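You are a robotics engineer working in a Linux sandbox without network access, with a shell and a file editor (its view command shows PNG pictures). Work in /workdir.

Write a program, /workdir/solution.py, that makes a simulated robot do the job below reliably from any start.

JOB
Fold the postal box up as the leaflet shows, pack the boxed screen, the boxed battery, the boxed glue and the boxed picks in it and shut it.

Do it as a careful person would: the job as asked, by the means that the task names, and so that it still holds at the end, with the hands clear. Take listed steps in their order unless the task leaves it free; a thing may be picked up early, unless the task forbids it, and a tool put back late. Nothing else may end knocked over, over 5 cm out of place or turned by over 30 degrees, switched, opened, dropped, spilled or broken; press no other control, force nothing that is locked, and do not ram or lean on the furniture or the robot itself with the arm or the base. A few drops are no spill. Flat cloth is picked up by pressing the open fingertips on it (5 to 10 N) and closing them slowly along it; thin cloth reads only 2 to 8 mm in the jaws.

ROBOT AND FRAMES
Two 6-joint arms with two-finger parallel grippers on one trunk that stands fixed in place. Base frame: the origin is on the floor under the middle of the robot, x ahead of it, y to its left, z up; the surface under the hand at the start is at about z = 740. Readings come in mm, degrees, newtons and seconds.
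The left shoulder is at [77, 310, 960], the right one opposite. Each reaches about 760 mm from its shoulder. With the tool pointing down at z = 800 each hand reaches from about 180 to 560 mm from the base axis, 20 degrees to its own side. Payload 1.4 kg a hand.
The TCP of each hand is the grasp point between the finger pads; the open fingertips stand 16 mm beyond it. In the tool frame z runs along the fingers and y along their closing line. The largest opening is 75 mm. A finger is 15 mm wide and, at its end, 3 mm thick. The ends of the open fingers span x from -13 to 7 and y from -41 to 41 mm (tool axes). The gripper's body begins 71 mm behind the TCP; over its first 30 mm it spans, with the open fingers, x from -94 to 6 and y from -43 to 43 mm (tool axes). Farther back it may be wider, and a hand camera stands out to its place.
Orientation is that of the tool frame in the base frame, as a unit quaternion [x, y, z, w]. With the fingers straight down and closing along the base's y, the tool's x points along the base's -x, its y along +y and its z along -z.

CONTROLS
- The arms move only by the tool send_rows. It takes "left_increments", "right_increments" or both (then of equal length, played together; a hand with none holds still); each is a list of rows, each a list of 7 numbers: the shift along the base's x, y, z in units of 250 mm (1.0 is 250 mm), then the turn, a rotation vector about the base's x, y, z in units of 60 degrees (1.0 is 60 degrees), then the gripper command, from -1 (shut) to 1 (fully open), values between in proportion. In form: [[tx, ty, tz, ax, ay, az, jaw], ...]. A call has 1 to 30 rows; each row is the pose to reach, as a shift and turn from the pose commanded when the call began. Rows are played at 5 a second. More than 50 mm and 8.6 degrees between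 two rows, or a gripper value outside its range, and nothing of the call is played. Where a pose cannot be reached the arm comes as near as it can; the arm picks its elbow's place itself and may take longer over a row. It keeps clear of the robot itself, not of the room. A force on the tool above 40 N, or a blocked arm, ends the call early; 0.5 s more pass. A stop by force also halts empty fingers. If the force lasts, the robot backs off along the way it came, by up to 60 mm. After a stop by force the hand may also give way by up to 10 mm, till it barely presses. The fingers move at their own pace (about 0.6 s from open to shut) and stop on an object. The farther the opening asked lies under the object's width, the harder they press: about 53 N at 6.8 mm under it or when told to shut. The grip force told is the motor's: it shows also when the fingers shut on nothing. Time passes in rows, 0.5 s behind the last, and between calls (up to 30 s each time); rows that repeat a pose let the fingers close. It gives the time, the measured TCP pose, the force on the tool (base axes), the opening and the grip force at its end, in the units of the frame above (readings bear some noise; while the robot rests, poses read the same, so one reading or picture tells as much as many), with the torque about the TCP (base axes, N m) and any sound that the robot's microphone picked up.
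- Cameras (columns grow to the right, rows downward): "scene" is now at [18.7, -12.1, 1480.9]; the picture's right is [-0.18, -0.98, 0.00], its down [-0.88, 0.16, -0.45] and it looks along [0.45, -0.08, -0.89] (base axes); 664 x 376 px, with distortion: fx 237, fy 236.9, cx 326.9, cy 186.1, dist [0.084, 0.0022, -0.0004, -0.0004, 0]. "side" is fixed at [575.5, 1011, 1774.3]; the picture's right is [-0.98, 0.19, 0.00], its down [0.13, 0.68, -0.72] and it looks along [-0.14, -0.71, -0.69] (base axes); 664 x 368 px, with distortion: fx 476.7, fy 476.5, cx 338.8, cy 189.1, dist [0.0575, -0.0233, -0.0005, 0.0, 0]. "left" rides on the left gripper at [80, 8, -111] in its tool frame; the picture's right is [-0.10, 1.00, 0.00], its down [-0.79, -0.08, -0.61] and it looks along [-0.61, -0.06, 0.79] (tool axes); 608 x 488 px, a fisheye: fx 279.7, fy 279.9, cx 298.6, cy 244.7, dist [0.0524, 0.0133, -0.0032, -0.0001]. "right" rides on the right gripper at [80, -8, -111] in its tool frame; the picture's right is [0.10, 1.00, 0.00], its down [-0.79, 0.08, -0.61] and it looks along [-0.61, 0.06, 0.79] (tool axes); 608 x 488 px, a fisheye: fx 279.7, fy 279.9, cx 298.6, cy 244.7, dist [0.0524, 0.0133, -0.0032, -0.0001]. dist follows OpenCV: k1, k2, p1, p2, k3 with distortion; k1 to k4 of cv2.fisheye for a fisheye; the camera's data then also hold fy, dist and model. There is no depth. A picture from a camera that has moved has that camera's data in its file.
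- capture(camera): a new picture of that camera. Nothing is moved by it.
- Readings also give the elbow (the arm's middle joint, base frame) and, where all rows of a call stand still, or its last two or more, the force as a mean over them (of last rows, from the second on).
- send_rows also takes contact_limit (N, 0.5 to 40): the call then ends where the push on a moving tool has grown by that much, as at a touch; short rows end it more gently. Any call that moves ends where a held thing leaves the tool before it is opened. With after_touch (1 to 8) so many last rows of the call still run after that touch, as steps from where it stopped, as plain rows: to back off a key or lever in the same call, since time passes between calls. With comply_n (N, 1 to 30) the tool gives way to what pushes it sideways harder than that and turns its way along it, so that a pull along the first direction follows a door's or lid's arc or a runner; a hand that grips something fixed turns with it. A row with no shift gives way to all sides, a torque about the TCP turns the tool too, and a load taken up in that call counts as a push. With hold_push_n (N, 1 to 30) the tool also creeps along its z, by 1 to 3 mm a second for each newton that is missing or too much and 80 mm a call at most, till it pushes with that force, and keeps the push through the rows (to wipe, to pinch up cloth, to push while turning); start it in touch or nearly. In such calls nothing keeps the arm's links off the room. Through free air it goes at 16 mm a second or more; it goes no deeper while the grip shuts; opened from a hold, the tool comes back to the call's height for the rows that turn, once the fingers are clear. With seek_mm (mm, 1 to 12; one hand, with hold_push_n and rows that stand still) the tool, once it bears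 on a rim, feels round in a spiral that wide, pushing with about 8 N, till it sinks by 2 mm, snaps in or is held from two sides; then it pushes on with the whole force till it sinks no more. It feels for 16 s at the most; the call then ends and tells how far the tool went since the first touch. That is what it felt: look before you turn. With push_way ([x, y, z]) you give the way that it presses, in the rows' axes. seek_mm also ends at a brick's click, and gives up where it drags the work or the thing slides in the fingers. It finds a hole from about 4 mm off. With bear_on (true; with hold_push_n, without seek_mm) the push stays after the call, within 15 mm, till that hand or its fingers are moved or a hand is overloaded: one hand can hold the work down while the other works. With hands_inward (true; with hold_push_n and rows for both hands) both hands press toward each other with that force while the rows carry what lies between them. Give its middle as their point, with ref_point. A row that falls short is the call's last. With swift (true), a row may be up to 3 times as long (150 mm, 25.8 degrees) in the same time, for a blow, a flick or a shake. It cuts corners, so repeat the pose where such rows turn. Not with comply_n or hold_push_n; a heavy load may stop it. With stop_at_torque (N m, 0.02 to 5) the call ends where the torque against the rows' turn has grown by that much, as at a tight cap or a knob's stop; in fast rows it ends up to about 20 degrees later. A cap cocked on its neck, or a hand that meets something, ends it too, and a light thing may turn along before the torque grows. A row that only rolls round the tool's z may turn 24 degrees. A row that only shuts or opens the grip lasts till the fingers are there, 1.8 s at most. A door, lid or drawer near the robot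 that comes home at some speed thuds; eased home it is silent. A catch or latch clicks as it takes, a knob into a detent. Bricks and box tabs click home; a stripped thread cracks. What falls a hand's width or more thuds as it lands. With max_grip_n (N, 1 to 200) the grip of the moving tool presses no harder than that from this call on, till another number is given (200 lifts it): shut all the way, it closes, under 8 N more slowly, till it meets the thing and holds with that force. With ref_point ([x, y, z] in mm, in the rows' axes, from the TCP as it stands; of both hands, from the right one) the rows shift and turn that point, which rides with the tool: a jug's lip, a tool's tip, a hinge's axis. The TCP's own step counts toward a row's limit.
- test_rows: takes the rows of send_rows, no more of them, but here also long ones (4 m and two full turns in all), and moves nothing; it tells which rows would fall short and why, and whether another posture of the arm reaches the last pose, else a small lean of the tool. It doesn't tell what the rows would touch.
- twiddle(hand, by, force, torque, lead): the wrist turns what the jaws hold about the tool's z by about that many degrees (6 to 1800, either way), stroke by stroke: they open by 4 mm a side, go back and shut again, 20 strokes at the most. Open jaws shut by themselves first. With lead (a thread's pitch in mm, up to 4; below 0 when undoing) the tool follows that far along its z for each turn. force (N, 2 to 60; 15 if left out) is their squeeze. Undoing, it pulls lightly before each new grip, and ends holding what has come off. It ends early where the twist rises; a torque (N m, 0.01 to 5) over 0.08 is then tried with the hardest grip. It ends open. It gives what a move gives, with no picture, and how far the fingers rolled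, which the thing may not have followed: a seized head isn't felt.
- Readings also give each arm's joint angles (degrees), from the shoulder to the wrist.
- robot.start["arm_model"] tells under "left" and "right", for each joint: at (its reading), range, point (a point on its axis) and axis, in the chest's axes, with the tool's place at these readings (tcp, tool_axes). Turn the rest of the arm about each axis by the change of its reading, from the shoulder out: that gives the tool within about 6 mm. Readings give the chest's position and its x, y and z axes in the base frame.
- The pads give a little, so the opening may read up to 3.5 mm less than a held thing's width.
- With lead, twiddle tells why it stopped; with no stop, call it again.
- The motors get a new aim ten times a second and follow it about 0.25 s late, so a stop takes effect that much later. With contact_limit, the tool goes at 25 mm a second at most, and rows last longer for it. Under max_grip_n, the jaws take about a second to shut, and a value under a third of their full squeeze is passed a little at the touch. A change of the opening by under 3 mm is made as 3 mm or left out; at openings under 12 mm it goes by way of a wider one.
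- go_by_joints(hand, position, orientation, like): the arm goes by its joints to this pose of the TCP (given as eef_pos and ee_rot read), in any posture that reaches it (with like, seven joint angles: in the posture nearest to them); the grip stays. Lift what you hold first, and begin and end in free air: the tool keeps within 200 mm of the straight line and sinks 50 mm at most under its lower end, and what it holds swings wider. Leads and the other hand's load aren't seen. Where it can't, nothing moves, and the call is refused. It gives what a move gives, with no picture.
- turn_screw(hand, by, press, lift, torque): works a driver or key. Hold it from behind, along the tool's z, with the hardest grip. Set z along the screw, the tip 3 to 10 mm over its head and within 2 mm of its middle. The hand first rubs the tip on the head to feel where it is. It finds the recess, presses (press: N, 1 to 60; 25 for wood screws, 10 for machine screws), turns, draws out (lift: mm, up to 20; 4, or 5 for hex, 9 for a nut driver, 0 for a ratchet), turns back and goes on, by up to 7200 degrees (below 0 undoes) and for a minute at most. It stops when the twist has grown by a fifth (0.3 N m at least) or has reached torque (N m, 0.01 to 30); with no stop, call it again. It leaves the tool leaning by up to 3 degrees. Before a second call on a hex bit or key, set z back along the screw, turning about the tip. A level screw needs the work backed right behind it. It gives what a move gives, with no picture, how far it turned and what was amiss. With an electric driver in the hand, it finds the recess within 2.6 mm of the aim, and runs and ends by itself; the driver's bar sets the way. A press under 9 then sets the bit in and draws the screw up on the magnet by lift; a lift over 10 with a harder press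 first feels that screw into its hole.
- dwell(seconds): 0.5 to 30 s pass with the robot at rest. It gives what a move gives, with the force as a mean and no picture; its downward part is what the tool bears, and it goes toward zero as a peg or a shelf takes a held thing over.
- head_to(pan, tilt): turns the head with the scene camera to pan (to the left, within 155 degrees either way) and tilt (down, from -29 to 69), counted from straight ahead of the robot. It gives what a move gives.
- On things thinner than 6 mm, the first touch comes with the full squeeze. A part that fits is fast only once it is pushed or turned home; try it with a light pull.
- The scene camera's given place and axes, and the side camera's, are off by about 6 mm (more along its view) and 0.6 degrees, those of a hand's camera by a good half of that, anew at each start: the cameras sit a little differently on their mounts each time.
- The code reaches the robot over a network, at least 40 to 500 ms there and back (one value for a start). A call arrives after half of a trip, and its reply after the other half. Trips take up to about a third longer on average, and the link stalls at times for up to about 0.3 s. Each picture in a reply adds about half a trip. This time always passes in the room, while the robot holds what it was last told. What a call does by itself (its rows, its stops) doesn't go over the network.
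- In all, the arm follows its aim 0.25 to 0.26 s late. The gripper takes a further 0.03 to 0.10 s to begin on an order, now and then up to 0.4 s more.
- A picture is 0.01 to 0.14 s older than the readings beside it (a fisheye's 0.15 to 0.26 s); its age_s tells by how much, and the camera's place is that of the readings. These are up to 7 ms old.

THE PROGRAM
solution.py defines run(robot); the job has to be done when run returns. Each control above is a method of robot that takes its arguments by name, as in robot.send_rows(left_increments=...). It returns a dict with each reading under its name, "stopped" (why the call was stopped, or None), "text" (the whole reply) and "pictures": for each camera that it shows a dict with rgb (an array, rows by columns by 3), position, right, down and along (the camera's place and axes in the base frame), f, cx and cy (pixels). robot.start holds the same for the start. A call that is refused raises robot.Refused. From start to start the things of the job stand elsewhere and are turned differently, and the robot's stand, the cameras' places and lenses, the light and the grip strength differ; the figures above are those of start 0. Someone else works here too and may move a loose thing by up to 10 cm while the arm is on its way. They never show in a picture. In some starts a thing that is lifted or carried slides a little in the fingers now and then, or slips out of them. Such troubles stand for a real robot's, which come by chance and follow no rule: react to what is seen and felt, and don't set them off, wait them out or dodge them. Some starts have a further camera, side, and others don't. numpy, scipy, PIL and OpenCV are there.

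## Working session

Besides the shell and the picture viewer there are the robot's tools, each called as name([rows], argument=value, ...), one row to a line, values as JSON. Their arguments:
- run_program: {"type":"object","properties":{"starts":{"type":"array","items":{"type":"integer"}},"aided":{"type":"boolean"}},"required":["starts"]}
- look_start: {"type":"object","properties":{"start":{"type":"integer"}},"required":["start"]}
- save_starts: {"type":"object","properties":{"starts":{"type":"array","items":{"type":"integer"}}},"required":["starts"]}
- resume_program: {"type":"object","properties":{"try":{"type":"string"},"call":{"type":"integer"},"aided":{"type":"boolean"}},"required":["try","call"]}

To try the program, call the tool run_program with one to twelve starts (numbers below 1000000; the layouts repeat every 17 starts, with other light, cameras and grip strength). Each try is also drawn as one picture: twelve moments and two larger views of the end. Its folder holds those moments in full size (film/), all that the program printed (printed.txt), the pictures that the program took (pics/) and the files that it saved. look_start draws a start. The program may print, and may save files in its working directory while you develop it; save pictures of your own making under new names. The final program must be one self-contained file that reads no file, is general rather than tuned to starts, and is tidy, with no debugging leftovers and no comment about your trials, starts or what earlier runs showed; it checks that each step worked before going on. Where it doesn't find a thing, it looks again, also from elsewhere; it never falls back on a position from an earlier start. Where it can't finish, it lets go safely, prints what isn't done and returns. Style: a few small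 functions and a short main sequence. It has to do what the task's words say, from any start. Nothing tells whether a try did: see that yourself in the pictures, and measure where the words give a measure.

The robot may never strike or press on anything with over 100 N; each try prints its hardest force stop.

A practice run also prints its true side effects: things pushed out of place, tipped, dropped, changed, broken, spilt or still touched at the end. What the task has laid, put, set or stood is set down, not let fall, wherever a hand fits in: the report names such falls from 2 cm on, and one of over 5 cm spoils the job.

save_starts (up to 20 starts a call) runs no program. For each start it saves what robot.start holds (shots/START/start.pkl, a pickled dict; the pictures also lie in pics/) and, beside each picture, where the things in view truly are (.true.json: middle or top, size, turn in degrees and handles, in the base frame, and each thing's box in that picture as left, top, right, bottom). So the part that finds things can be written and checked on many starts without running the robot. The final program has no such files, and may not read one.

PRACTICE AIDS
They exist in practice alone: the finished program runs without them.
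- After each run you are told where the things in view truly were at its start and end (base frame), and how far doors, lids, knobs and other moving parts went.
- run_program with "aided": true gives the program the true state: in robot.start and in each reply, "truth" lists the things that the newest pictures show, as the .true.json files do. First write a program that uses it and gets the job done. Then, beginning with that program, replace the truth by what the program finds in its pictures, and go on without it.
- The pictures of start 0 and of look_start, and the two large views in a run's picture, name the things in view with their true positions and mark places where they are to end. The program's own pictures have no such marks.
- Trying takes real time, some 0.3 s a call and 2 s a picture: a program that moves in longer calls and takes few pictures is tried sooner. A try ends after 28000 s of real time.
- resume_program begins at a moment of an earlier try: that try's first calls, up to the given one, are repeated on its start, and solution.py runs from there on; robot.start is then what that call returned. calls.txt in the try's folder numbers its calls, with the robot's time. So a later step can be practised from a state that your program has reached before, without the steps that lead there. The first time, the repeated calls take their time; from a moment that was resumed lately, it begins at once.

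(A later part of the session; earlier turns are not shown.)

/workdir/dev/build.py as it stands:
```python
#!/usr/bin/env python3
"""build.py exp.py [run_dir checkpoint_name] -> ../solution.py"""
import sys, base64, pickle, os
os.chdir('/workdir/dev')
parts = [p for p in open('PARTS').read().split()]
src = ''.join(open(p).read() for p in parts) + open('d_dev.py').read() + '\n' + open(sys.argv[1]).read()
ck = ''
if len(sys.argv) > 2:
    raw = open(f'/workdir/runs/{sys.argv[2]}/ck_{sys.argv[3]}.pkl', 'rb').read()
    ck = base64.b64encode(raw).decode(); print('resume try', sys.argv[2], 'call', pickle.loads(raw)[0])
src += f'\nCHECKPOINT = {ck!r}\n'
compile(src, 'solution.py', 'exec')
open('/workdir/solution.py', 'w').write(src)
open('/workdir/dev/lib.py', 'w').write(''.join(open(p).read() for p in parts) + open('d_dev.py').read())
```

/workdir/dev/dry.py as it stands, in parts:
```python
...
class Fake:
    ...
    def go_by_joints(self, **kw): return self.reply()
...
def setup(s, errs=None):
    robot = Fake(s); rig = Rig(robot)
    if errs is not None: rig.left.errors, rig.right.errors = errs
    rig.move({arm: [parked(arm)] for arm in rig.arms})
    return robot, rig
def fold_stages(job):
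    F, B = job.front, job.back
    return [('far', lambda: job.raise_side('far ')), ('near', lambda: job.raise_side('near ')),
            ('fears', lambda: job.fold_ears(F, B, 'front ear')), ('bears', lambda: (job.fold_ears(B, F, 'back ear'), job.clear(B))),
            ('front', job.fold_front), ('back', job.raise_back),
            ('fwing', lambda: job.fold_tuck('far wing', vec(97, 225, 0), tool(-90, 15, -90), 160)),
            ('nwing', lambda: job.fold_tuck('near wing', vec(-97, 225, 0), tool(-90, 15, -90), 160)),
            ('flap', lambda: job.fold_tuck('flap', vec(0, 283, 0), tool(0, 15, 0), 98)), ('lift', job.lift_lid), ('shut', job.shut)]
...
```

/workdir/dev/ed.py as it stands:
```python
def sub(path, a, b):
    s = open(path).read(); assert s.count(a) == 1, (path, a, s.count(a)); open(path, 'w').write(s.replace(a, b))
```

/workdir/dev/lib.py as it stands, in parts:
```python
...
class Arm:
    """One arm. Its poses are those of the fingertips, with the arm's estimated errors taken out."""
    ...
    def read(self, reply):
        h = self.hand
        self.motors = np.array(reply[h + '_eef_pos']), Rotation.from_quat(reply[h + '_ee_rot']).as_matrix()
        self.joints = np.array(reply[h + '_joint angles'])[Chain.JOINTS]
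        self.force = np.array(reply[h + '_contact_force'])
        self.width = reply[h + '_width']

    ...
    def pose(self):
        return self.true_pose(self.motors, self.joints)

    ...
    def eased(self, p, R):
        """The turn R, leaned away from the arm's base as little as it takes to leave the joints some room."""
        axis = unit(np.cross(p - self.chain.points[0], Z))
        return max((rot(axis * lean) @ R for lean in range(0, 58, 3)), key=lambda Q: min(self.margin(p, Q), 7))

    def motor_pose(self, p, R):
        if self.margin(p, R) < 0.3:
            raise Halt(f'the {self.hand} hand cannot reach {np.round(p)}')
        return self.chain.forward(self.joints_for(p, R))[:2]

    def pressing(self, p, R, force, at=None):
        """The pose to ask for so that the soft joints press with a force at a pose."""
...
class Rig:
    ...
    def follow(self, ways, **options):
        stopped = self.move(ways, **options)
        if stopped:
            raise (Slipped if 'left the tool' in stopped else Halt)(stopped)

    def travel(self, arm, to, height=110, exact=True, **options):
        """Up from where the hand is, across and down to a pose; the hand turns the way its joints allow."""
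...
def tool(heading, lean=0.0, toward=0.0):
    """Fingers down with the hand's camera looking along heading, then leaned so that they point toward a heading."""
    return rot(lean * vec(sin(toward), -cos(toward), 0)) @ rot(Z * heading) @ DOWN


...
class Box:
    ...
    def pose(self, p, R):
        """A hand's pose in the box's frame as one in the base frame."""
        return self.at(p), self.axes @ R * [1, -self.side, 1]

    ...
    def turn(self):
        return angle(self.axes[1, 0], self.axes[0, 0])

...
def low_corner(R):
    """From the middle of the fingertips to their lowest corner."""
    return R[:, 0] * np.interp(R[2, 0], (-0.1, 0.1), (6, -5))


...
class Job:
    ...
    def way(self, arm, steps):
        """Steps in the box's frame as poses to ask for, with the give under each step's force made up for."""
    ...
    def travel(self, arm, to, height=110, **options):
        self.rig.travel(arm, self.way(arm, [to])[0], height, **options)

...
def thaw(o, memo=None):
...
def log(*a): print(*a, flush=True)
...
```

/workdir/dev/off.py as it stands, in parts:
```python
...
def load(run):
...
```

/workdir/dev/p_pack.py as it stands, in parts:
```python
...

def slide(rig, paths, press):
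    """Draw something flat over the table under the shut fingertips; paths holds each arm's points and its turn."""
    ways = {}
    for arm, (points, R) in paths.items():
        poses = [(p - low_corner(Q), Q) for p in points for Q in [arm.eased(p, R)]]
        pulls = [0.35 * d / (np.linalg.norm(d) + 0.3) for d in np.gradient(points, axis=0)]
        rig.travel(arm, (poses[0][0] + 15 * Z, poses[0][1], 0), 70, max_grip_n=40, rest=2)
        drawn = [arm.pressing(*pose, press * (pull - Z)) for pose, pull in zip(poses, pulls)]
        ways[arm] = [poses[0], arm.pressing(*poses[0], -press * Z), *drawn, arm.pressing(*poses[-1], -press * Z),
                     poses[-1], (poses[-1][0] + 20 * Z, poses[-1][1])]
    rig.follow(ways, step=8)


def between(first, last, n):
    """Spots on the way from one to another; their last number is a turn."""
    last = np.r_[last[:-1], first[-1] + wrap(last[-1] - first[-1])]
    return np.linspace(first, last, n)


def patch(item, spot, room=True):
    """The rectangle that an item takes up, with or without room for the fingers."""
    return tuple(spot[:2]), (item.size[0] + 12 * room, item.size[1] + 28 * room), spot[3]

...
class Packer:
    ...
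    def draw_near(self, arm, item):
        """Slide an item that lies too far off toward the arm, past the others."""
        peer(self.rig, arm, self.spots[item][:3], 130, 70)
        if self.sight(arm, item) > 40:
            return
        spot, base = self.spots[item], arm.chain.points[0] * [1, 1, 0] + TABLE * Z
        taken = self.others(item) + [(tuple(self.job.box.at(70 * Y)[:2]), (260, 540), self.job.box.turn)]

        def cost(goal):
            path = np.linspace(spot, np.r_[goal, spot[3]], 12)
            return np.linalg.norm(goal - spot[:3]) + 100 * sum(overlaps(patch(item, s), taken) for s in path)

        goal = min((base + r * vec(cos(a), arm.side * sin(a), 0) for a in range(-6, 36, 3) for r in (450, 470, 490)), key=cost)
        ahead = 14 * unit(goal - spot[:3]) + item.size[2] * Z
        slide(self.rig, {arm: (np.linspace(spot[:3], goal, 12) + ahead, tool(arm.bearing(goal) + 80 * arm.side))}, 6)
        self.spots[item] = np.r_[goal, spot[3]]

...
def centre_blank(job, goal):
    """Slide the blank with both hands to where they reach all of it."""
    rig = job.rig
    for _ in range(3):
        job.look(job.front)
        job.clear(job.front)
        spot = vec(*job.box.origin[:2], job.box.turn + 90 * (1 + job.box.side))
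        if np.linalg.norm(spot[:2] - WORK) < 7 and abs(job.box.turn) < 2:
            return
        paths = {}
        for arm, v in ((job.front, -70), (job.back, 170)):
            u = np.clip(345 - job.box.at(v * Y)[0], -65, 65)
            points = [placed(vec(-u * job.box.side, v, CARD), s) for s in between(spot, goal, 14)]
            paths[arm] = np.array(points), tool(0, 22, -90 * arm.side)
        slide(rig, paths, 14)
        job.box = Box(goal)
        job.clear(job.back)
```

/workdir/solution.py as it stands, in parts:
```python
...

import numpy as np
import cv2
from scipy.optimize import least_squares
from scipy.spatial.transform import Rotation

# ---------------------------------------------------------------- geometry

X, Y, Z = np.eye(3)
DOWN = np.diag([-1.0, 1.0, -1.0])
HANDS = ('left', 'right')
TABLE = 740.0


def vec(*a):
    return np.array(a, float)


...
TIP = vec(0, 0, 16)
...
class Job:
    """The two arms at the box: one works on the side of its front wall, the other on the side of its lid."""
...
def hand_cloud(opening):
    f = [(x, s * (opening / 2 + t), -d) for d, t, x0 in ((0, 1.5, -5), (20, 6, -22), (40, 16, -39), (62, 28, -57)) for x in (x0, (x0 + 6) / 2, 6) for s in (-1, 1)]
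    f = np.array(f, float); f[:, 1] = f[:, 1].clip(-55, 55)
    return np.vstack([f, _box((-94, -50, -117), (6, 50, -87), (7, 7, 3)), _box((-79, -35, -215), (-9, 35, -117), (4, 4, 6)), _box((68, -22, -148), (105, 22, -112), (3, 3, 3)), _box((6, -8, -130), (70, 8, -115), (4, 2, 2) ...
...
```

View /workdir/runs/054_start3/film.png

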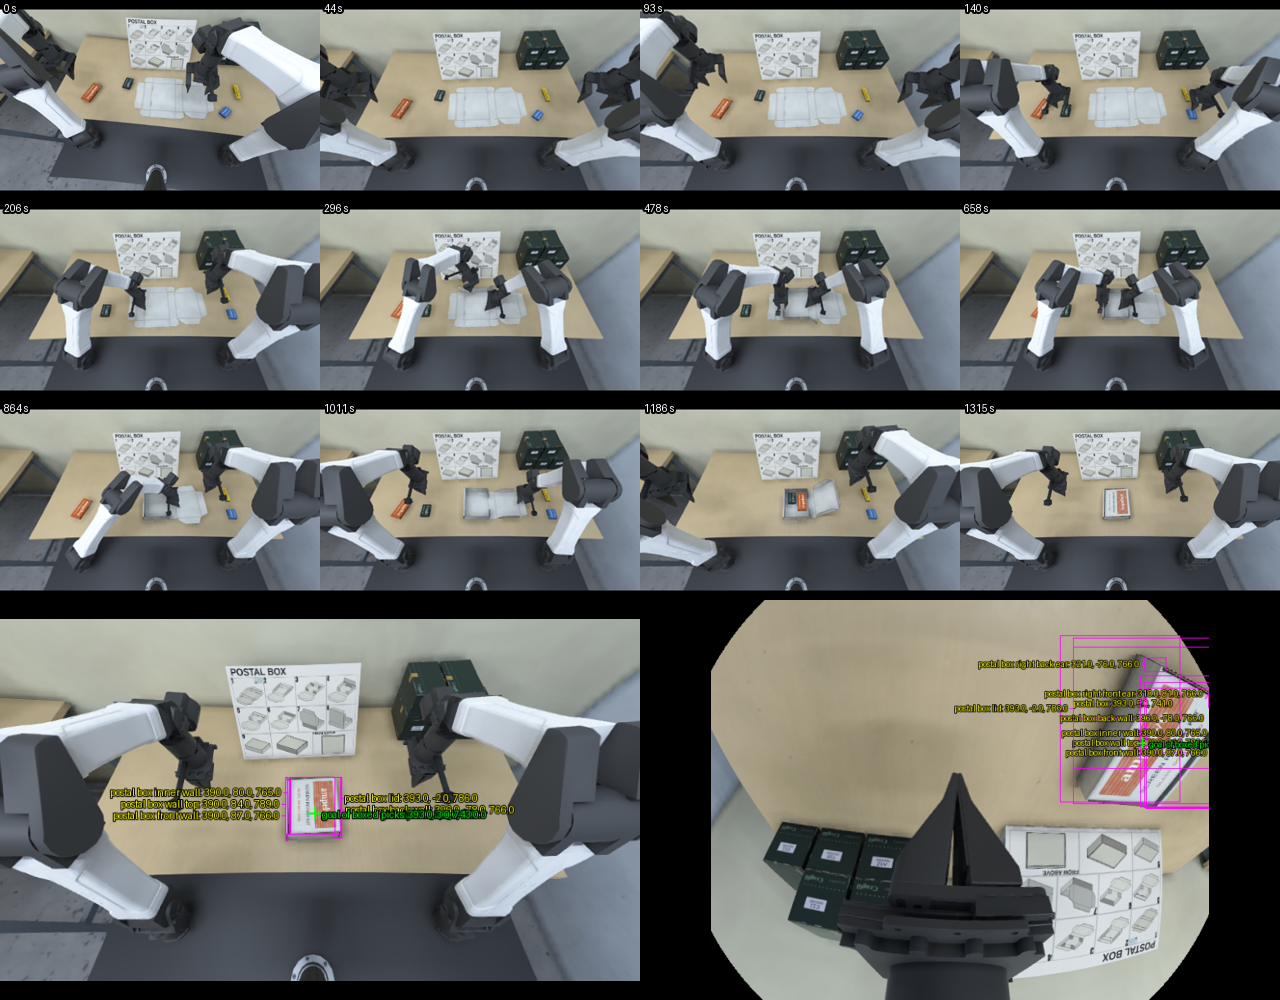

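```bash
cd /workdir/dev
for s in 5 9; do W=150 ./lg 054_start$s | grep 'look\|stopped' | head -8; done; W=200 ./lg 054_start3 | grep 'look\|stopped\|heard' | head -22; grep checkpoint /workdir/runs/054_start{0,5,9,16,12}/log.txt | grep 'centre\|far\|bears' | sed 's/.*054_//'
```

```text
[55] look [411.3  81.1 740.3] -33.9 q0.85 | 404,89,741 147 t0 | 
[63] look [385.9   6.3 739.8] -0.2 q0.12 | 396,16,742 170 t0 | 
[76] look [389.3   3.4 739.9] -0.3 q0.12 | 396,16,742 170 t0 | 
[87] look [391.9  -0.1 740.1] -0.4 q0.15 | 396,16,742 170 t0 | FS 81 FFE -15 FBE -16
[97] look [391.4   9.  739.8] -2.8 q0.23 | 396,16,742 170 t0 | FS 58/0 FFE -47 FBE 5
[108] look [393.4  15.8 740. ] -2.8 q0.16 | 396,17,742 170 t0 | FS 98 FFE -21 FBE -38
[120] look [390.   26.7 739.9] -4.5 q0.22 | 395,17,742 170 t0 | FS 97 FFE -19 FBE -38
[131] look [377.7  22.1 740. ] -5.1 q0.19 | 395,17,742 170 t0 | NS 78/0 NFE -14/0 NBE -12 FS 97 FFE -19 FBE -38
[47] look [461.6  17.5 740.4] -1.2 q0.91 | 461,23,741 -1 t0 | 
[55] look [373.1  -1.  740. ] -0.3 q0.30 | 419,4,742 0 t0 | 
[62] look [374.6  -2.1 740. ] -0.5 q0.28 | 420,3,742 0 t0 | 
[79] look [378.   -2.1 739.7] -1.1 q0.13 | 419,3,742 -1 t0 | FS -3
[90] look [379.2  -1.2 740. ] -1.5 q0.20 | 419,3,742 -1 t0 | FS 57 FFE -15 FBE -10
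[101] look [380.1   1.9 740. ] -1.3 q0.15 | 419,2,742 0 t0 | FS 63 FFE -14 FBE -29
[112] look [381.1   1.7 740. ] -1.4 q0.19 | 419,2,742 0 t0 | FS 62 FFE -15 FBE -12
[124] look [381.3  10.1 740.1] -5.7 q0.20 | 406,14,742 1 t0 | NS 6/-1 NFE 0/1 FS 63 FFE -13 FBE -12
[65] look [386.2   5.7 740.3] 2.8 q0.95 | 392,3,741 -178 t0 | 
[72] look [385.6   6.8 739.6] 2.8 q0.95 | 391,3,742 -178 t0 | 
[79] look [385.2   5.8 739.5] 2.7 q0.95 | 391,2,742 -178 t0 | 
[96] look [388.4   8.6 739.6] 2.0 q0.98 | 394,2,742 -179 t0 | FS 4/8
[107] look [389.8   6.4 741.2] 2.2 q0.89 | 393,2,742 -179 t0 | FS 85/84 FFE -35/-34 FBE -33
[119] look [386.    7.7 740.5] 2.4 q0.91 | 391,2,742 -178 t0 | NS 15/18 FS 85/84 FFE -34/-34 FBE -34
[130] look [387.7   7.4 740.8] 2.5 q0.84 | 391,3,742 -178 t0 | NS 76/76 NFE -6/-5 NBE -50 FS 84/84 FFE -34/-34 FBE -34
[140] look [386.3   8.9 740.3] 2.4 q0.83 | 391,3,742 -178 t0 | NS 87/88 NFE -41/-39 NBE -50 FS 84/84 FFE -35/-34 FBE -33
[160] look [385.8   7.1 740.2] 2.7 q0.85 | 391,4,742 -178 t0 | NS 88/89 NFE 85/85 NBE -49 FS 85/85 FFE 86/85 FBE -33
[180] look [385.4   7.2 740.3] 2.4 q0.95 | 391,3,742 -178 t0 | NS 88/89 NFE 86/85 NBE 86/86 FS 85/85 FFE 86/85 FBE 84/85
[193] look [384.3   9.6 740. ] 2.5 q0.94 | 391,7,742 -178 t0 | top 8/3 inner 0/7 NS 88/89 NFE 86/85 NBE 87 FS 86/85 FFE 85/84 FBE 85
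   [207] stopped: stopped in row 8 (left hand): the held thing left the tool; the commanded pose is now the measured one
   [207] stopped in row 8 (left hand) the held thing left the tool; the commanded pose is now the measured one
   [214] heard click, click
[226] look [385.4  10.  740. ] 2.8 q0.97 | 391,7,742 -178 t0 | front 87/89 top 94/94 inner 85/85 NS 89/90 NFE 90/90 NBE 87 FS 90/90 FFE 90/90 FBE 86
[239] look [386.3   9.1 739.8] 2.5 q0.92 | 391,5,742 -178 t0 | front 88/89 top 94/94 inner 85/85 flap 9/16 NS 88 NFE 90 NBE 84/86 FS 90 FFE 90 FBE 83/85
[256] look [385.3   9.6 739.7] 2.5 q0.92 | 391,5,741 -178 t0 | front 88/89 top 94/94 inner 85/85 back 3/4 flap 10/20 NS 88 NFE 90 NBE 84/86 FS 90 FFE 90 FBE 83/85
[268] look [388.8   9.1 739.7] 2.5 q0.94 | 393,5,741 -178 t0 | front 89/89 top 94/94 inner 85/85 back 3/4 lid 0/-1 flap 18/20 NS 90 NFE 90 NBE 81/86 FS 90 FFE 90 FBE 81/85 FW 11/17
[280] look [388.2   9.4 740. ] 2.6 q0.96 | 393,4,741 -178 t0 | front 89/89 top 94/94 inner 85/85 back 4/5 flap 22/20 NS 90 NFE 90 NBE 81/86 FS 90 FFE 90 FBE 81/85 FW 88/89
[292] look [388.6   8.6 739.9] 2.3 q0.96 | 392,4,741 -178 t0 | front 91/89 top 94/94 inner 85/85 back 4/5 lid 0/-1 flap 22/20 NS 91 NFE 90 NBE 81/86 NW 16/17 FS 90 FFE 90 FBE 82/85 FW 88/89
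[304] look [388.    9.  740.5] 2.5 q0.80 | 392,4,741 -178 t0 | front 91/89 top 94/94 inner 85/85 back 4/5 flap 23/20 NS 90 NFE 90 NBE 81/86 NW 111/86 FS 90 FFE 90 FBE 82/85 FW 88/89
[316] look [385.5   9.5 740.7] 2.8 q0.73 | 392,4,741 -178 t0 | front 90/89 top 94/94 inner 85/85 back 4/5 lid 0/-1 flap 25/24 NS 89 NFE 90 NBE 83/86 NW 110/86 FS 90 FFE 90 FBE 81/85 FW 88/89
start0/log.txt:[53] checkpoint centre
start0/log.txt:[76] checkpoint far
start5/log.txt:[53] checkpoint centre
start5/log.txt:[64] checkpoint far
start5/log.txt:[161] checkpoint bears
start9/log.txt:[45] checkpoint centre
start9/log.txt:[67] checkpoint far
start16/log.txt:[65] checkpoint centre
start16/log.txt:[88] checkpoint far
start16/log.txt:[186] checkpoint bears
start12/log.txt:[73] checkpoint centre
start12/log.txt:[95] checkpoint far
start12/log.txt:[182] checkpoint bears
```

```bash
cd /workdir/dev; python3 - <<'E'
from ed import sub
s = open('p_pack.py').read()
a, b = s.index('def slide('), s.index('def between(')
s = s[:a] + '''def slide(rig, paths, press):
    """Draw something flat over the table under the shut fingertips; paths holds each arm's points and its turn."""
    poses = {arm: [(p - low_corner(Q), Q) for p in points for Q in [arm.eased(p, R)]] for arm, (points, R) in paths.items()}
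    pull = {arm: 0.3 * press * np.tanh((points[-1] - points[0]) / 20) for arm, (points, _) in paths.items()}
    for arm, ((p, R), *_) in poses.items():
        rig.travel(arm, (p + 15 * Z, R, 0), 70, max_grip_n=40, rest=2)
    rig.follow({arm: [way[0], arm.pressing(*way[0], -press * Z)] for arm, way in poses.items()}, step=8)
    n = len(next(iter(poses.values())))
    for k in [*range(1, n), *[n - 1] * 4]:
        rig.follow({arm: [arm.pressing(*way[k], pull[arm] - press * Z)] for arm, way in poses.items()}, step=6, rest=1)
        lag = {arm: (way[k][0] - arm.pose[0]) * [1, 1, 0] for arm, way in poses.items()}
        log(f'[{rig.robot.n}] slide', *[f'{arm.hand} lag {way[k][0] - arm.pose[0]} pull {pull[arm][:2]} F {arm.force}' for arm, way in poses.items()])
        if k == n - 1 and np.abs(list(lag.values())).max() < 2:
            break
        for arm in poses:
            pull[arm] = pull[arm] + 0.18 * lag[arm]
            pull[arm] /= max(1, np.linalg.norm(pull[arm]) / (0.8 * press))
    ends = {arm: (way[-1][0] - lag[arm], way[-1][1]) for arm, way in poses.items()}
    rig.follow({arm: [arm.pressing(p, R, -press * Z), (p, R), (p + 20 * Z, R)] for arm, (p, R) in ends.items()}, step=8)


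''' + s[b:]
s = s.replace('between(spot, goal, 14)]', 'between(spot, goal, 5)]').replace('np.linspace(spot[:3], goal, 12) + ahead', 'np.linspace(spot[:3], goal, 6) + ahead').replace('slide(rig, paths, 14)', 'slide(rig, paths, 12)')
open('p_pack.py', 'w').write(s)
E
(cat full.py; echo "UNTIL='far'") > e32.py; python3 build.py e32.py 054_start0 centre
```

```text
resume try 054_start0 call 53
```

resume_program(try="054_start0", call=53, aided=true)

```text
start 0: the program ran to its end; ended at 181 s after 44 calls; force stops 0; side effects: none; picture: runs/055_start0/film.png
truly, at the start (base frame, mm): postal box middle [357.0, -19.0, 741.0], turned 159.0 degrees; boxed screen middle [412.0, 383.0, 749.0], turned 175.0 degrees; postal box inside top [356.0, -21.0, 743.0], turned 159.0 degrees; boxed battery middle [551.0, 289.0, 749.0], turned 83.0 degrees; boxed glue middle [295.0, -407.0, 750.0], turned -146.0 degrees; boxed picks middle [566.0, -443.0, 748.0], turned -77.0 degrees; postal box back wall middle [320.0, -118.0, 741.0], turned to -0.0 degrees (shut 90.0, open 0.0); postal box lid middle [284.0, -212.0, 741.0], turned to -0.0 degrees (shut 90.0, open 0.0); postal box right lid wing middle [175.0, -175.0, 741.0], turned to 0.0 degrees (shut 90.0, open 0.0); postal box right back ear middle [203.0, -74.0, 741.0], turned to 0.0 degrees (shut 90.0, open 0.0); postal box left lid wing middle [391.0, -256.0, 741.0], turned to 0.0 degrees (shut 90.0, open 0.0); postal box left back ear middle [437.0, -162.0, 741.0], turned to 0.0 degrees (shut 90.0, open 0.0); postal box lid flap middle [250.0, -302.0, 741.0], turned to 0.0 degrees (shut 90.0, open 0.0); postal box right side middle [239.0, 25.0, 741.0], turned to 0.0 degrees (shut 90.0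, open 0.0); postal box left side middle [475.0, -64.0, 741.0], turned to 0.0 degrees (shut 90.0, open 0.0); postal box front wall middle [394.0, 80.0, 741.0], turned to -0.0 degrees (shut 90.0, open 0.0)
truly, at the end (base frame, mm): postal box middle [390.0, -6.0, 742.0], turned 178.0 degrees; boxed screen middle [412.0, 383.0, 749.0], turned 175.0 degrees; postal box inside top [389.0, -8.0, 743.0], turned 178.0 degrees; boxed battery middle [551.0, 289.0, 749.0], turned 83.0 degrees; boxed glue middle [349.0, -467.0, 750.0], turned -90.0 degrees; boxed picks middle [566.0, -443.0, 748.0], turned -77.0 degrees; postal box front wall middle [394.0, 100.0, 742.0], turned to 0.0 degrees (shut 90.0, open 0.0); postal box wall top middle [395.0, 127.0, 742.0], turned to -0.0 degrees (shut 90.0, open 0.0); postal box right front ear middle [269.0, 107.0, 742.0], turned to 0.0 degrees (shut 90.0, open 0.0); postal box inner wall middle [396.0, 154.0, 742.0], turned to -0.0 degrees (shut 90.0, open 0.0); postal box right side middle [264.0, -1.0, 742.0], turned to 0.0 degrees (shut 90.0, open 0.0); postal box lid flap middle [377.0, -308.0, 742.0], turned to 0.0 degrees (shut 90.0, open 0.0); postal box lid middle [381.0, -212.0, 741.0], turned to 0.0 degrees (shut 90.0, open 0.0); postal box left front ear middle [519.0, 96.0, 742.0], turned to 0.0 degrees (shut 90.0, open 0.0); postal box back wall middle [385.0, -112.0, 742.0], turned to -0.0 degrees (shut 90.0, open 0.0); postal box left side middle [515.0, -11.0, 742.0], turned to 0.0 degrees (shut 90.0, open 0.0)
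truly, parts that move: postal box back wall turns from 90 (shut) to 0 (open) degrees: -0 at the start, -0 to -0 on the way, -0 at the end; postal box lid turns from 90 (shut) to 0 (open) degrees: -0 at the start, -0 to -0 on the way, 0 at the end; postal box right lid wing turns from 90 (shut) to 0 (open) degrees: 0 at the start, 0 to 0.1 on the way, 0.1 at the end; postal box right back ear turns from 90 (shut) to 0 (open) degrees: 0 at the start, 0 to 0 on the way, 0 at the end; postal box left lid wing turns from 90 (shut) to 0 (open) degrees: 0 at the start, 0 to 0.1 on the way, 0.1 at the end; postal box left back ear turns from 90 (shut) to 0 (open) degrees: 0 at the start, 0 to 0 on the way, 0 at the end; postal box lid flap turns from 90 (shut) to 0 (open) degrees: 0 at the start, 0 to 0 on the way, 0 at the end; postal box right side turns from 90 (shut) to 0 (open) degrees: 0 at the start, 0 to 0 on the way, 0 at the end
```

```bash
cd /workdir/dev; ./lg
```

```text
055_start0
[53] checkpoint centre
[55] look [356.  -15.6 739.5] -20.4 q0.88 | 357,-19,741 159 t0 | 
[60] slide left lag [ 0.8 -0.6  0.8] pull [1.  1.3] F [ 0.1 -0.1 16.7] right lag [21.4  4.9 -1. ] pull [3.6 2.9] F [-5.9 -4.4 14.1]
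[61] slide left lag [-0.2 -0.9  0.8] pull [1.1 1.2] F [ 0.6 -0.3 15.6] right lag [-2.1 -0.2 -0.7] pull [7.4 3.7] F [-6.7 -2.3 11.8]
[62] slide left lag [ 0.1 -0.4  1. ] pull [1.1 1.1] F [-0.6  0.1 17. ] right lag [ 5.1  1.1 -0.3] pull [7.1 3.7] F [-8.  -5.8 14.1]
[63] slide left lag [-0.4 -0.2  0.7] pull [1.1 1. ] F [-0.2  0.  16.4] right lag [-4.7 -0.7 -0.4] pull [8.  3.9] F [-5.  -4.4 14.2]
[64] slide left lag [-0.4 -0.1  0.7] pull [1.  0.9] F [-1.2  0.7 16.7] right lag [-4.5 -0.6 -0.2] pull [7.1 3.8] F [-4.2 -3.8 14.7]
[65] slide left lag [-0.4 -0.1  0.7] pull [0.9 0.9] F [-0.6  0.8 17.1] right lag [-4.2 -0.5 -0.2] pull [6.3 3.7] F [-3.7 -3.7 14.1]
[66] slide left lag [-0.3 -0.1  0.7] pull [0.9 0.9] F [ 0.1  0.9 17.5] right lag [-4.  -0.5  0.2] pull [5.6 3.6] F [-5.3 -4.  13.5]
[67] slide left lag [-0.1  0.2  0.6] pull [0.8 0.9] F [ 0.4  0.3 18.2] right lag [-3.6 -0.6  0.3] pull [4.8 3.5] F [-2.2 -4.4 17.2]
[71] look [378.4  -8.8 739.2] -8.1 q0.94 | 381,-12,742 172 t0 | 
[76] slide left lag [-0.7 -2.4  1. ] pull [-0.1  0.6] F [ 1.2  2.8 18.3] right lag [ 7.7  3.4 -0.2] pull [3.4 1. ] F [-2.2 -5.3 18. ]
[77] slide left lag [-1.1 -1.7  1.1] pull [-0.3  0.2] F [ 1.9  1.2 16.8] right lag [15.   4.9 -0.2] pull [4.7 1.6] F [-6.4 -4.1 17.9]
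[78] slide left lag [-1.3 -1.2  1.1] pull [-0.5 -0.1] F [ 3.3  4.2 19.4] right lag [ 7.   3.7 -0.3] pull [7.4 2.5] F [-9.6 -3.1 13.6]
[79] slide left lag [-1.6 -1.7  1. ] pull [-0.7 -0.4] F [ 1.2  2.9 17.5] right lag [-2.1  2.1 -0.4] pull [8.7 3.2] F [-6.5 -3.5 14.8]
[80] slide left lag [-1.5 -1.6  1. ] pull [-1.  -0.7] F [ 2.5  2.3 19.6] right lag [-1.9  1.7 -0.4] pull [8.3 3.5] F [-8.1 -5.1 15.5]
[84] look [386.4  -4.2 739.3] -3.3 q0.95 | 388,-8,742 176 t0 | 
[89] slide left lag [ 2.1 -0.7  0.9] pull [-0.4  0.3] F [-0.1  2.4 17.2] right lag [2.1 2.7 0.3] pull [1.9 0.4] F [-2.6 -4.2 19.9]
[90] slide left lag [ 1.1 -0.3  0.8] pull [-0.1  0.2] F [-0.5  0.1 16.9] right lag [ 4.6  3.  -0.1] pull [2.2 0.9] F [-1.3 -4.1 17.6]
[91] slide left lag [0.5 0.2 0.7] pull [0.1 0.1] F [-0.8  1.8 15.7] right lag [ 6.8  3.4 -0.2] pull [3.1 1.4] F [-5.9 -4.3 17.2]
[92] slide left lag [-0.2  0.4  0.7] pull [0.2 0.1] F [ 1.3  0.  17.6] right lag [ 8.9  3.7 -0.3] pull [4.3 2. ] F [-5.8 -3.3 17.4]
[93] slide left lag [-0.2  0.4  0.7] pull [0.2 0.2] F [-0.7  0.8 15.9] right lag [ 8.5  3.4 -0.4] pull [5.9 2.7] F [-5.5 -6.7 17.6]
[94] slide left lag [-0.   0.5  0.8] pull [0.2 0.3] F [ 0.7  1.4 15.6] right lag [ 7.4  3.3 -0.7] pull [7.4 3.3] F [-7.  -4.7 15.7]
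[95] slide left lag [-0.2 -0.2  0.8] pull [0.1 0.4] F [ 1.5  3.  17.3] right lag [ 1.   1.9 -0.5] pull [8.7 3.9] F [-8.8 -5.8 15. ]
[97] checkpoint far
```

```bash
cd /workdir/dev; cat > /tmp/mk.py <<'E'
import sys; sys.path.insert(0, '/workdir/dev')
from dry import *
robot, rig = setup(3); job = Job(rig, vec(388, 0, 180))
for name, stage in fold_stages(job):
    robot.stage = name; stage()
best = {}
for stage, moving, st, src in robot.rec:
    for h in moving:
        p, R, w = st[h]; c = hand_cloud(w) @ R.T + p + R @ TIP
        d = np.linalg.norm(np.maximum(c - [150, 999, 880], [0, -999, 770] - c).clip(0), axis=1).min()
        key = (stage, src, h)
        if d < 62 and d < best.get(key, (99,))[0]: best[key] = (d, p, R, w)
poses = [(f'{k[0]} {k[1]} d{v[0]:.0f}', k[2], v[1].tolist(), v[2].tolist(), float(v[3])) for k, v in best.items()]
for p in poses: print(p[0], p[1], np.round(p[2]))
open('/workdir/solution.py', 'w').write(f'POSES = {poses!r}\n' + '''
import numpy as np
from scipy.spatial.transform import Rotation as Ro
def run(robot):
    for h, s in (('left', 1), ('right', -1)):
        r = robot.go_by_joints(hand=h, position=[330, 260 * s, 900], orientation=[0, 1, 0, 0])
    out = open('log.txt', 'w')
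    for tag, h, p, R, w in POSES:
        p0, R0 = np.array(r[h + '_eef_pos']), Ro.from_quat(r[h + '_ee_rot'])
        rv = (Ro.from_matrix(R) * R0.inv()).as_rotvec(degrees=True) / 60
        xs = list(range(30, -61, -5))
        rows = [[*((np.array(p) + [dx, 0, 0] - p0) / 250), *rv, w / 37.5 - 1] for dx in xs]
        t = robot.test_rows(**{h + '_increments': [[float(v) for v in row] for row in rows]})
        print(tag, h, t['text'][:330].replace('\\n', ' '), file=out)
''')
E
python3 /tmp/mk.py
```

```text
near pinch_up:890 d58 left [267.  39. 820.]
near pinch_up:892 d29 left [233.  48. 751.]
near pinch_up:894 d29 left [233.  48. 751.]
near pinch_up:898 d12 left [211.  51. 751.]
near pinch_up:901 d15 left [218.  45. 756.]
near pinch_up:903 d19 left [223.  42. 759.]
near look:868 d22 left [228.  39. 821.]
near push_over:920 d51 left [267.  29. 766.]
near push_over:921 d55 left [271.  29. 766.]
fears turn_ear:966 d32 left [264. 126. 836.]
bears turn_ear:966 d32 right [ 264. -125.  836.]
nwing pinch_up:892 d28 right [ 231. -228.  755.]
nwing pinch_up:894 d28 right [ 231. -228.  755.]
nwing pinch_up:898 d8 right [ 204. -230.  756.]
nwing pinch_up:901 d11 right [ 214. -227.  758.]
nwing pinch_up:903 d16 right [ 220. -224.  759.]
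nwing look:868 d21 right [ 227. -222.  819.]
```

resume_program(try="054_start3", call=2)

```text
start 3: the program ran to its end; ended at 16 s after 19 calls; force stops 0; side effects: none; picture: runs/056_start3/film.png
truly, at the start (base frame, mm): postal box middle [392.0, 3.0, 741.0], turned -178.0 degrees; boxed screen middle [368.0, 476.0, 749.0], turned -108.0 degrees; postal box inside top [392.0, 1.0, 743.0], turned -178.0 degrees; boxed battery middle [463.0, 255.0, 749.0], turned -101.0 degrees; boxed glue middle [468.0, -470.0, 750.0], turned 94.0 degrees; boxed picks middle [319.0, -384.0, 748.0], turned 47.0 degrees; postal box right back ear middle [270.0, -106.0, 741.0], turned to 0.0 degrees (shut 90.0, open 0.0); postal box right lid wing middle [283.0, -210.0, 741.0], turned to 0.0 degrees (shut 90.0, open 0.0); postal box back wall middle [395.0, -103.0, 741.0], turned to -0.0 degrees (shut 90.0, open 0.0); postal box lid middle [399.0, -203.0, 741.0], turned to 0.0 degrees (shut 90.0, open 0.0); postal box right side middle [266.0, -1.0, 741.0], turned to 0.0 degrees (shut 90.0, open 0.0); postal box lid flap middle [402.0, -299.0, 741.0], turned to 0.0 degrees (shut 90.0, open 0.0); postal box left lid wing middle [514.0, -202.0, 741.0], turned to 0.0 degrees (shut 90.0, open 0.0); postal box left back ear middle [521.0, -98.0, 741.0], turned to 0.0 degrees (shut 90.0, open 0.0); postal box right front ear middle [262.0, 106.0, 741.0], turned to -0.0 degrees (shut 90.0, open 0.0); postal box left side middle [517.0, 7.0, 741.0], turned to 0.0 degrees (shut 90.0, open 0.0)
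truly, at the end (base frame, mm): postal box middle [392.0, 3.0, 741.0], turned -178.0 degrees; boxed screen middle [368.0, 476.0, 749.0], turned -108.0 degrees; postal box inside top [392.0, 1.0, 743.0], turned -178.0 degrees; boxed battery middle [463.0, 255.0, 749.0], turned -101.0 degrees; boxed glue middle [468.0, -470.0, 750.0], turned 94.0 degrees; boxed picks middle [319.0, -384.0, 748.0], turned 47.0 degrees; postal box right lid wing middle [283.0, -210.0, 741.0], turned to 0.0 degrees (shut 90.0, open 0.0); postal box lid flap middle [402.0, -299.0, 741.0], turned to 0.0 degrees (shut 90.0, open 0.0); postal box lid middle [399.0, -203.0, 741.0], turned to 0.0 degrees (shut 90.0, open 0.0); postal box inner wall middle [386.0, 163.0, 741.0], turned to 0.0 degrees (shut 90.0, open 0.0); postal box wall top middle [387.0, 136.0, 741.0], turned to -0.0 degrees (shut 90.0, open 0.0); postal box right back ear middle [270.0, -106.0, 741.0], turned to 0.0 degrees (shut 90.0, open 0.0); postal box front wall middle [388.0, 109.0, 741.0], turned to -0.0 degrees (shut 90.0, open 0.0); postal box back wall middle [395.0, -103.0, 741.0], turned to -0.0 degrees (shut 90.0, open 0.0); postal box right front ear middle [262.0, 106.0, 741.0], turned to -0.0 degrees (shut 90.0, open 0.0); postal box left lid wing middle [514.0, -202.0, 741.0], turned to 0.0 degrees (shut 90.0, open 0.0)
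truly, parts that move: postal box right back ear turns from 90 (shut) to 0 (open) degrees: 0 at the start, 0 to 0 on the way, 0 at the end; postal box right lid wing turns from 90 (shut) to 0 (open) degrees: 0 at the start, 0 to 0 on the way, 0 at the end; postal box back wall turns from 90 (shut) to 0 (open) degrees: -0 at the start, -0 to -0 on the way, -0 at the end; postal box lid turns from 90 (shut) to 0 (open) degrees: 0 at the start, 0 to 0 on the way, 0 at the end; postal box right side turns from 90 (shut) to 0 (open) degrees: 0 at the start, 0 to 0 on the way, 0 at the end; postal box lid flap turns from 90 (shut) to 0 (open) degrees: 0 at the start, 0 to 0 on the way, 0 at the end; postal box left lid wing turns from 90 (shut) to 0 (open) degrees: 0 at the start, 0 to 0 on the way, 0 at the end; postal box left back ear turns from 90 (shut) to 0 (open) degrees: 0 at the start, 0 to 0 on the way, 0 at the end
```

```bash
cd /workdir/dev; W=260 ./lg
```

```text
056_start3
near pinch_up:890 d58 left left hand would fall short: row 17, 18, 19 (row 17: the arm would meet the robot's body; short by 7.0 mm and 0.0 degrees; no clear posture reaches the last pose from here)
near pinch_up:892 d29 left left hand would fall short: row 10, 11, 12, 13, 14, 15, 16, 17, 18, 19 (row 10: the arm would meet the robot's body; short by 8.0 mm and 0.0 degrees; no clear posture reaches the last pose from here)
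near pinch_up:894 d29 left left hand would fall short: row 10, 11, 12, 13, 14, 15, 16, 17, 18, 19 (row 10: the arm would meet the robot's body; short by 8.0 mm and 0.0 degrees; no clear posture reaches the last pose from here)
near pinch_up:898 d12 left left hand would fall short: row 6, 7, 8, 9, 10, 11, 12, 13, 14, 15, 16, 17, 18, 19 (row 6: the arm would meet the robot's body; short by 6.0 mm and 0.0 degrees; no clear posture reaches the last pose from here)
near pinch_up:901 d15 left left hand would fall short: row 7, 8, 9, 10, 11, 12, 13, 14, 15, 16, 17, 18, 19 (row 7: the arm would meet the robot's body; short by 8.0 mm and 0.0 degrees; no clear posture reaches the last pose from here)
near pinch_up:903 d19 left left hand would fall short: row 7, 8, 9, 10, 11, 12, 13, 14, 15, 16, 17, 18, 19 (row 7: the arm would meet the robot's body; short by 4.0 mm and 0.0 degrees; no clear posture reaches the last pose from here)
near look:868 d22 left left hand would fall short: row 9, 10, 11, 12, 13, 14, 15, 16, 17, 18, 19 (row 9: the arm would meet the robot's body; short by 3.0 mm and 0.0 degrees; no clear posture reaches the last pose from here)
near push_over:920 d51 left left hand would fall short: row 14, 15, 16, 17, 18, 19 (row 14: the arm would meet the robot's body; short by 6.0 mm and 0.0 degrees; no clear posture reaches the last pose from here; it does with the tool turned by [1.0, 29.0, -5.0
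near push_over:921 d55 left left hand would fall short: row 15, 16, 17, 18, 19 (row 15: the arm would meet the robot's body; short by 8.0 mm and 0.0 degrees; no clear posture reaches the last pose from here; it does with the tool turned by [1.0, 29.0, -5.0] de
fears turn_ear:966 d32 left left hand would fall short: row 12, 13, 14, 15, 16, 17, 18, 19 (row 12: the arm would meet the robot's body; short by 7.0 mm and 0.0 degrees; no clear posture reaches the last pose from here)
bears turn_ear:966 d32 right right hand would fall short: row 12, 13, 14, 15, 16, 17, 18, 19 (row 12: the arm would meet the robot's body; short by 6.0 mm and 0.0 degrees; no clear posture reaches the last pose from here)
nwing pinch_up:892 d28 right right hand would fall short: row 9, 10, 11, 12, 13, 14, 15, 16, 17, 18, 19 (row 9: the arm would meet the robot's body; short by 4.0 mm and 0.0 degrees; no clear posture reaches the last pose from here)
nwing pinch_up:894 d28 right right hand would fall short: row 9, 10, 11, 12, 13, 14, 15, 16, 17, 18, 19 (row 9: the arm would meet the robot's body; short by 4.0 mm and 0.0 degrees; no clear posture reaches the last pose from here)
nwing pinch_up:898 d8 right right hand would fall short: row 4, 5, 6, 7, 8, 9, 10, 11, 12, 13, 14, 15, 16, 17, 18, 19 (row 4: the arm would meet the robot's body; short by 3.0 mm and 0.0 degrees; no clear posture reaches the last pose from here)
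nwing pinch_up:901 d11 right right hand would fall short: row 6, 7, 8, 9, 10, 11, 12, 13, 14, 15, 16, 17, 18, 19 (row 6: the arm would meet the robot's body; short by 7.0 mm and 0.0 degrees; no clear posture reaches the last pose from here)
nwing pinch_up:903 d16 right right hand would fall short: row 7, 8, 9, 10, 11, 12, 13, 14, 15, 16, 17, 18, 19 (row 7: the arm would meet the robot's body; short by 7.0 mm and 0.0 degrees; no clear posture reaches the last pose from here)
nwing look:868 d21 right right hand would fall short: row 9, 10, 11, 12, 13, 14, 15, 16, 17, 18, 19 (row 9: the arm would meet the robot's body; short by 5.0 mm and 0.0 degrees; no clear posture reaches the last pose from here)
```

```bash
cd /workdir/dev; python3 - <<'E'
from off import *
import glob
for f in sorted(glob.glob('/workdir/runs/054*/ck_room.pkl'))+['/workdir/runs/051_start14/ck_room.pkl']:
    n,st=pickle.load(open(f,'rb')); k,job,packer=thaw(st)
    out=[]
    for a in (job.front,job.back):
        ref=copy.copy(a); ref.errors=Arm.PRIOR
        for p,R in ((vec(266,45*a.side,743),tool(-90*a.side,10,-90*a.side)),(vec(510,100*a.side,765),tool(-90*a.side))):
            out.append((a.motor_pose(p,R)[0]-ref.motor_pose(p,R)[0])[0].round())
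    print(f.split('/')[3], job.front.hand, 'F near/far, B near/far', *out)
E
python3 vw.py 054_start12 2 1 - 162 182
```

```text
054_start0 left F near/far, B near/far -3.0 -2.0 -3.0 -4.0
054_start12 right F near/far, B near/far -6.0 -7.0 -10.0 -11.0
054_start16 right F near/far, B near/far -8.0 -8.0 -4.0 -9.0
054_start3 left F near/far, B near/far -4.0 0.0 3.0 0.0
054_start5 left F near/far, B near/far -0.0 -7.0 -12.0 -7.0
054_start9 right F near/far, B near/far -6.0 -5.0 2.0 -1.0
051_start14 right F near/far, B near/far 3.0 2.0 -2.0 -1.0
2 (488, 1216, 3)
```

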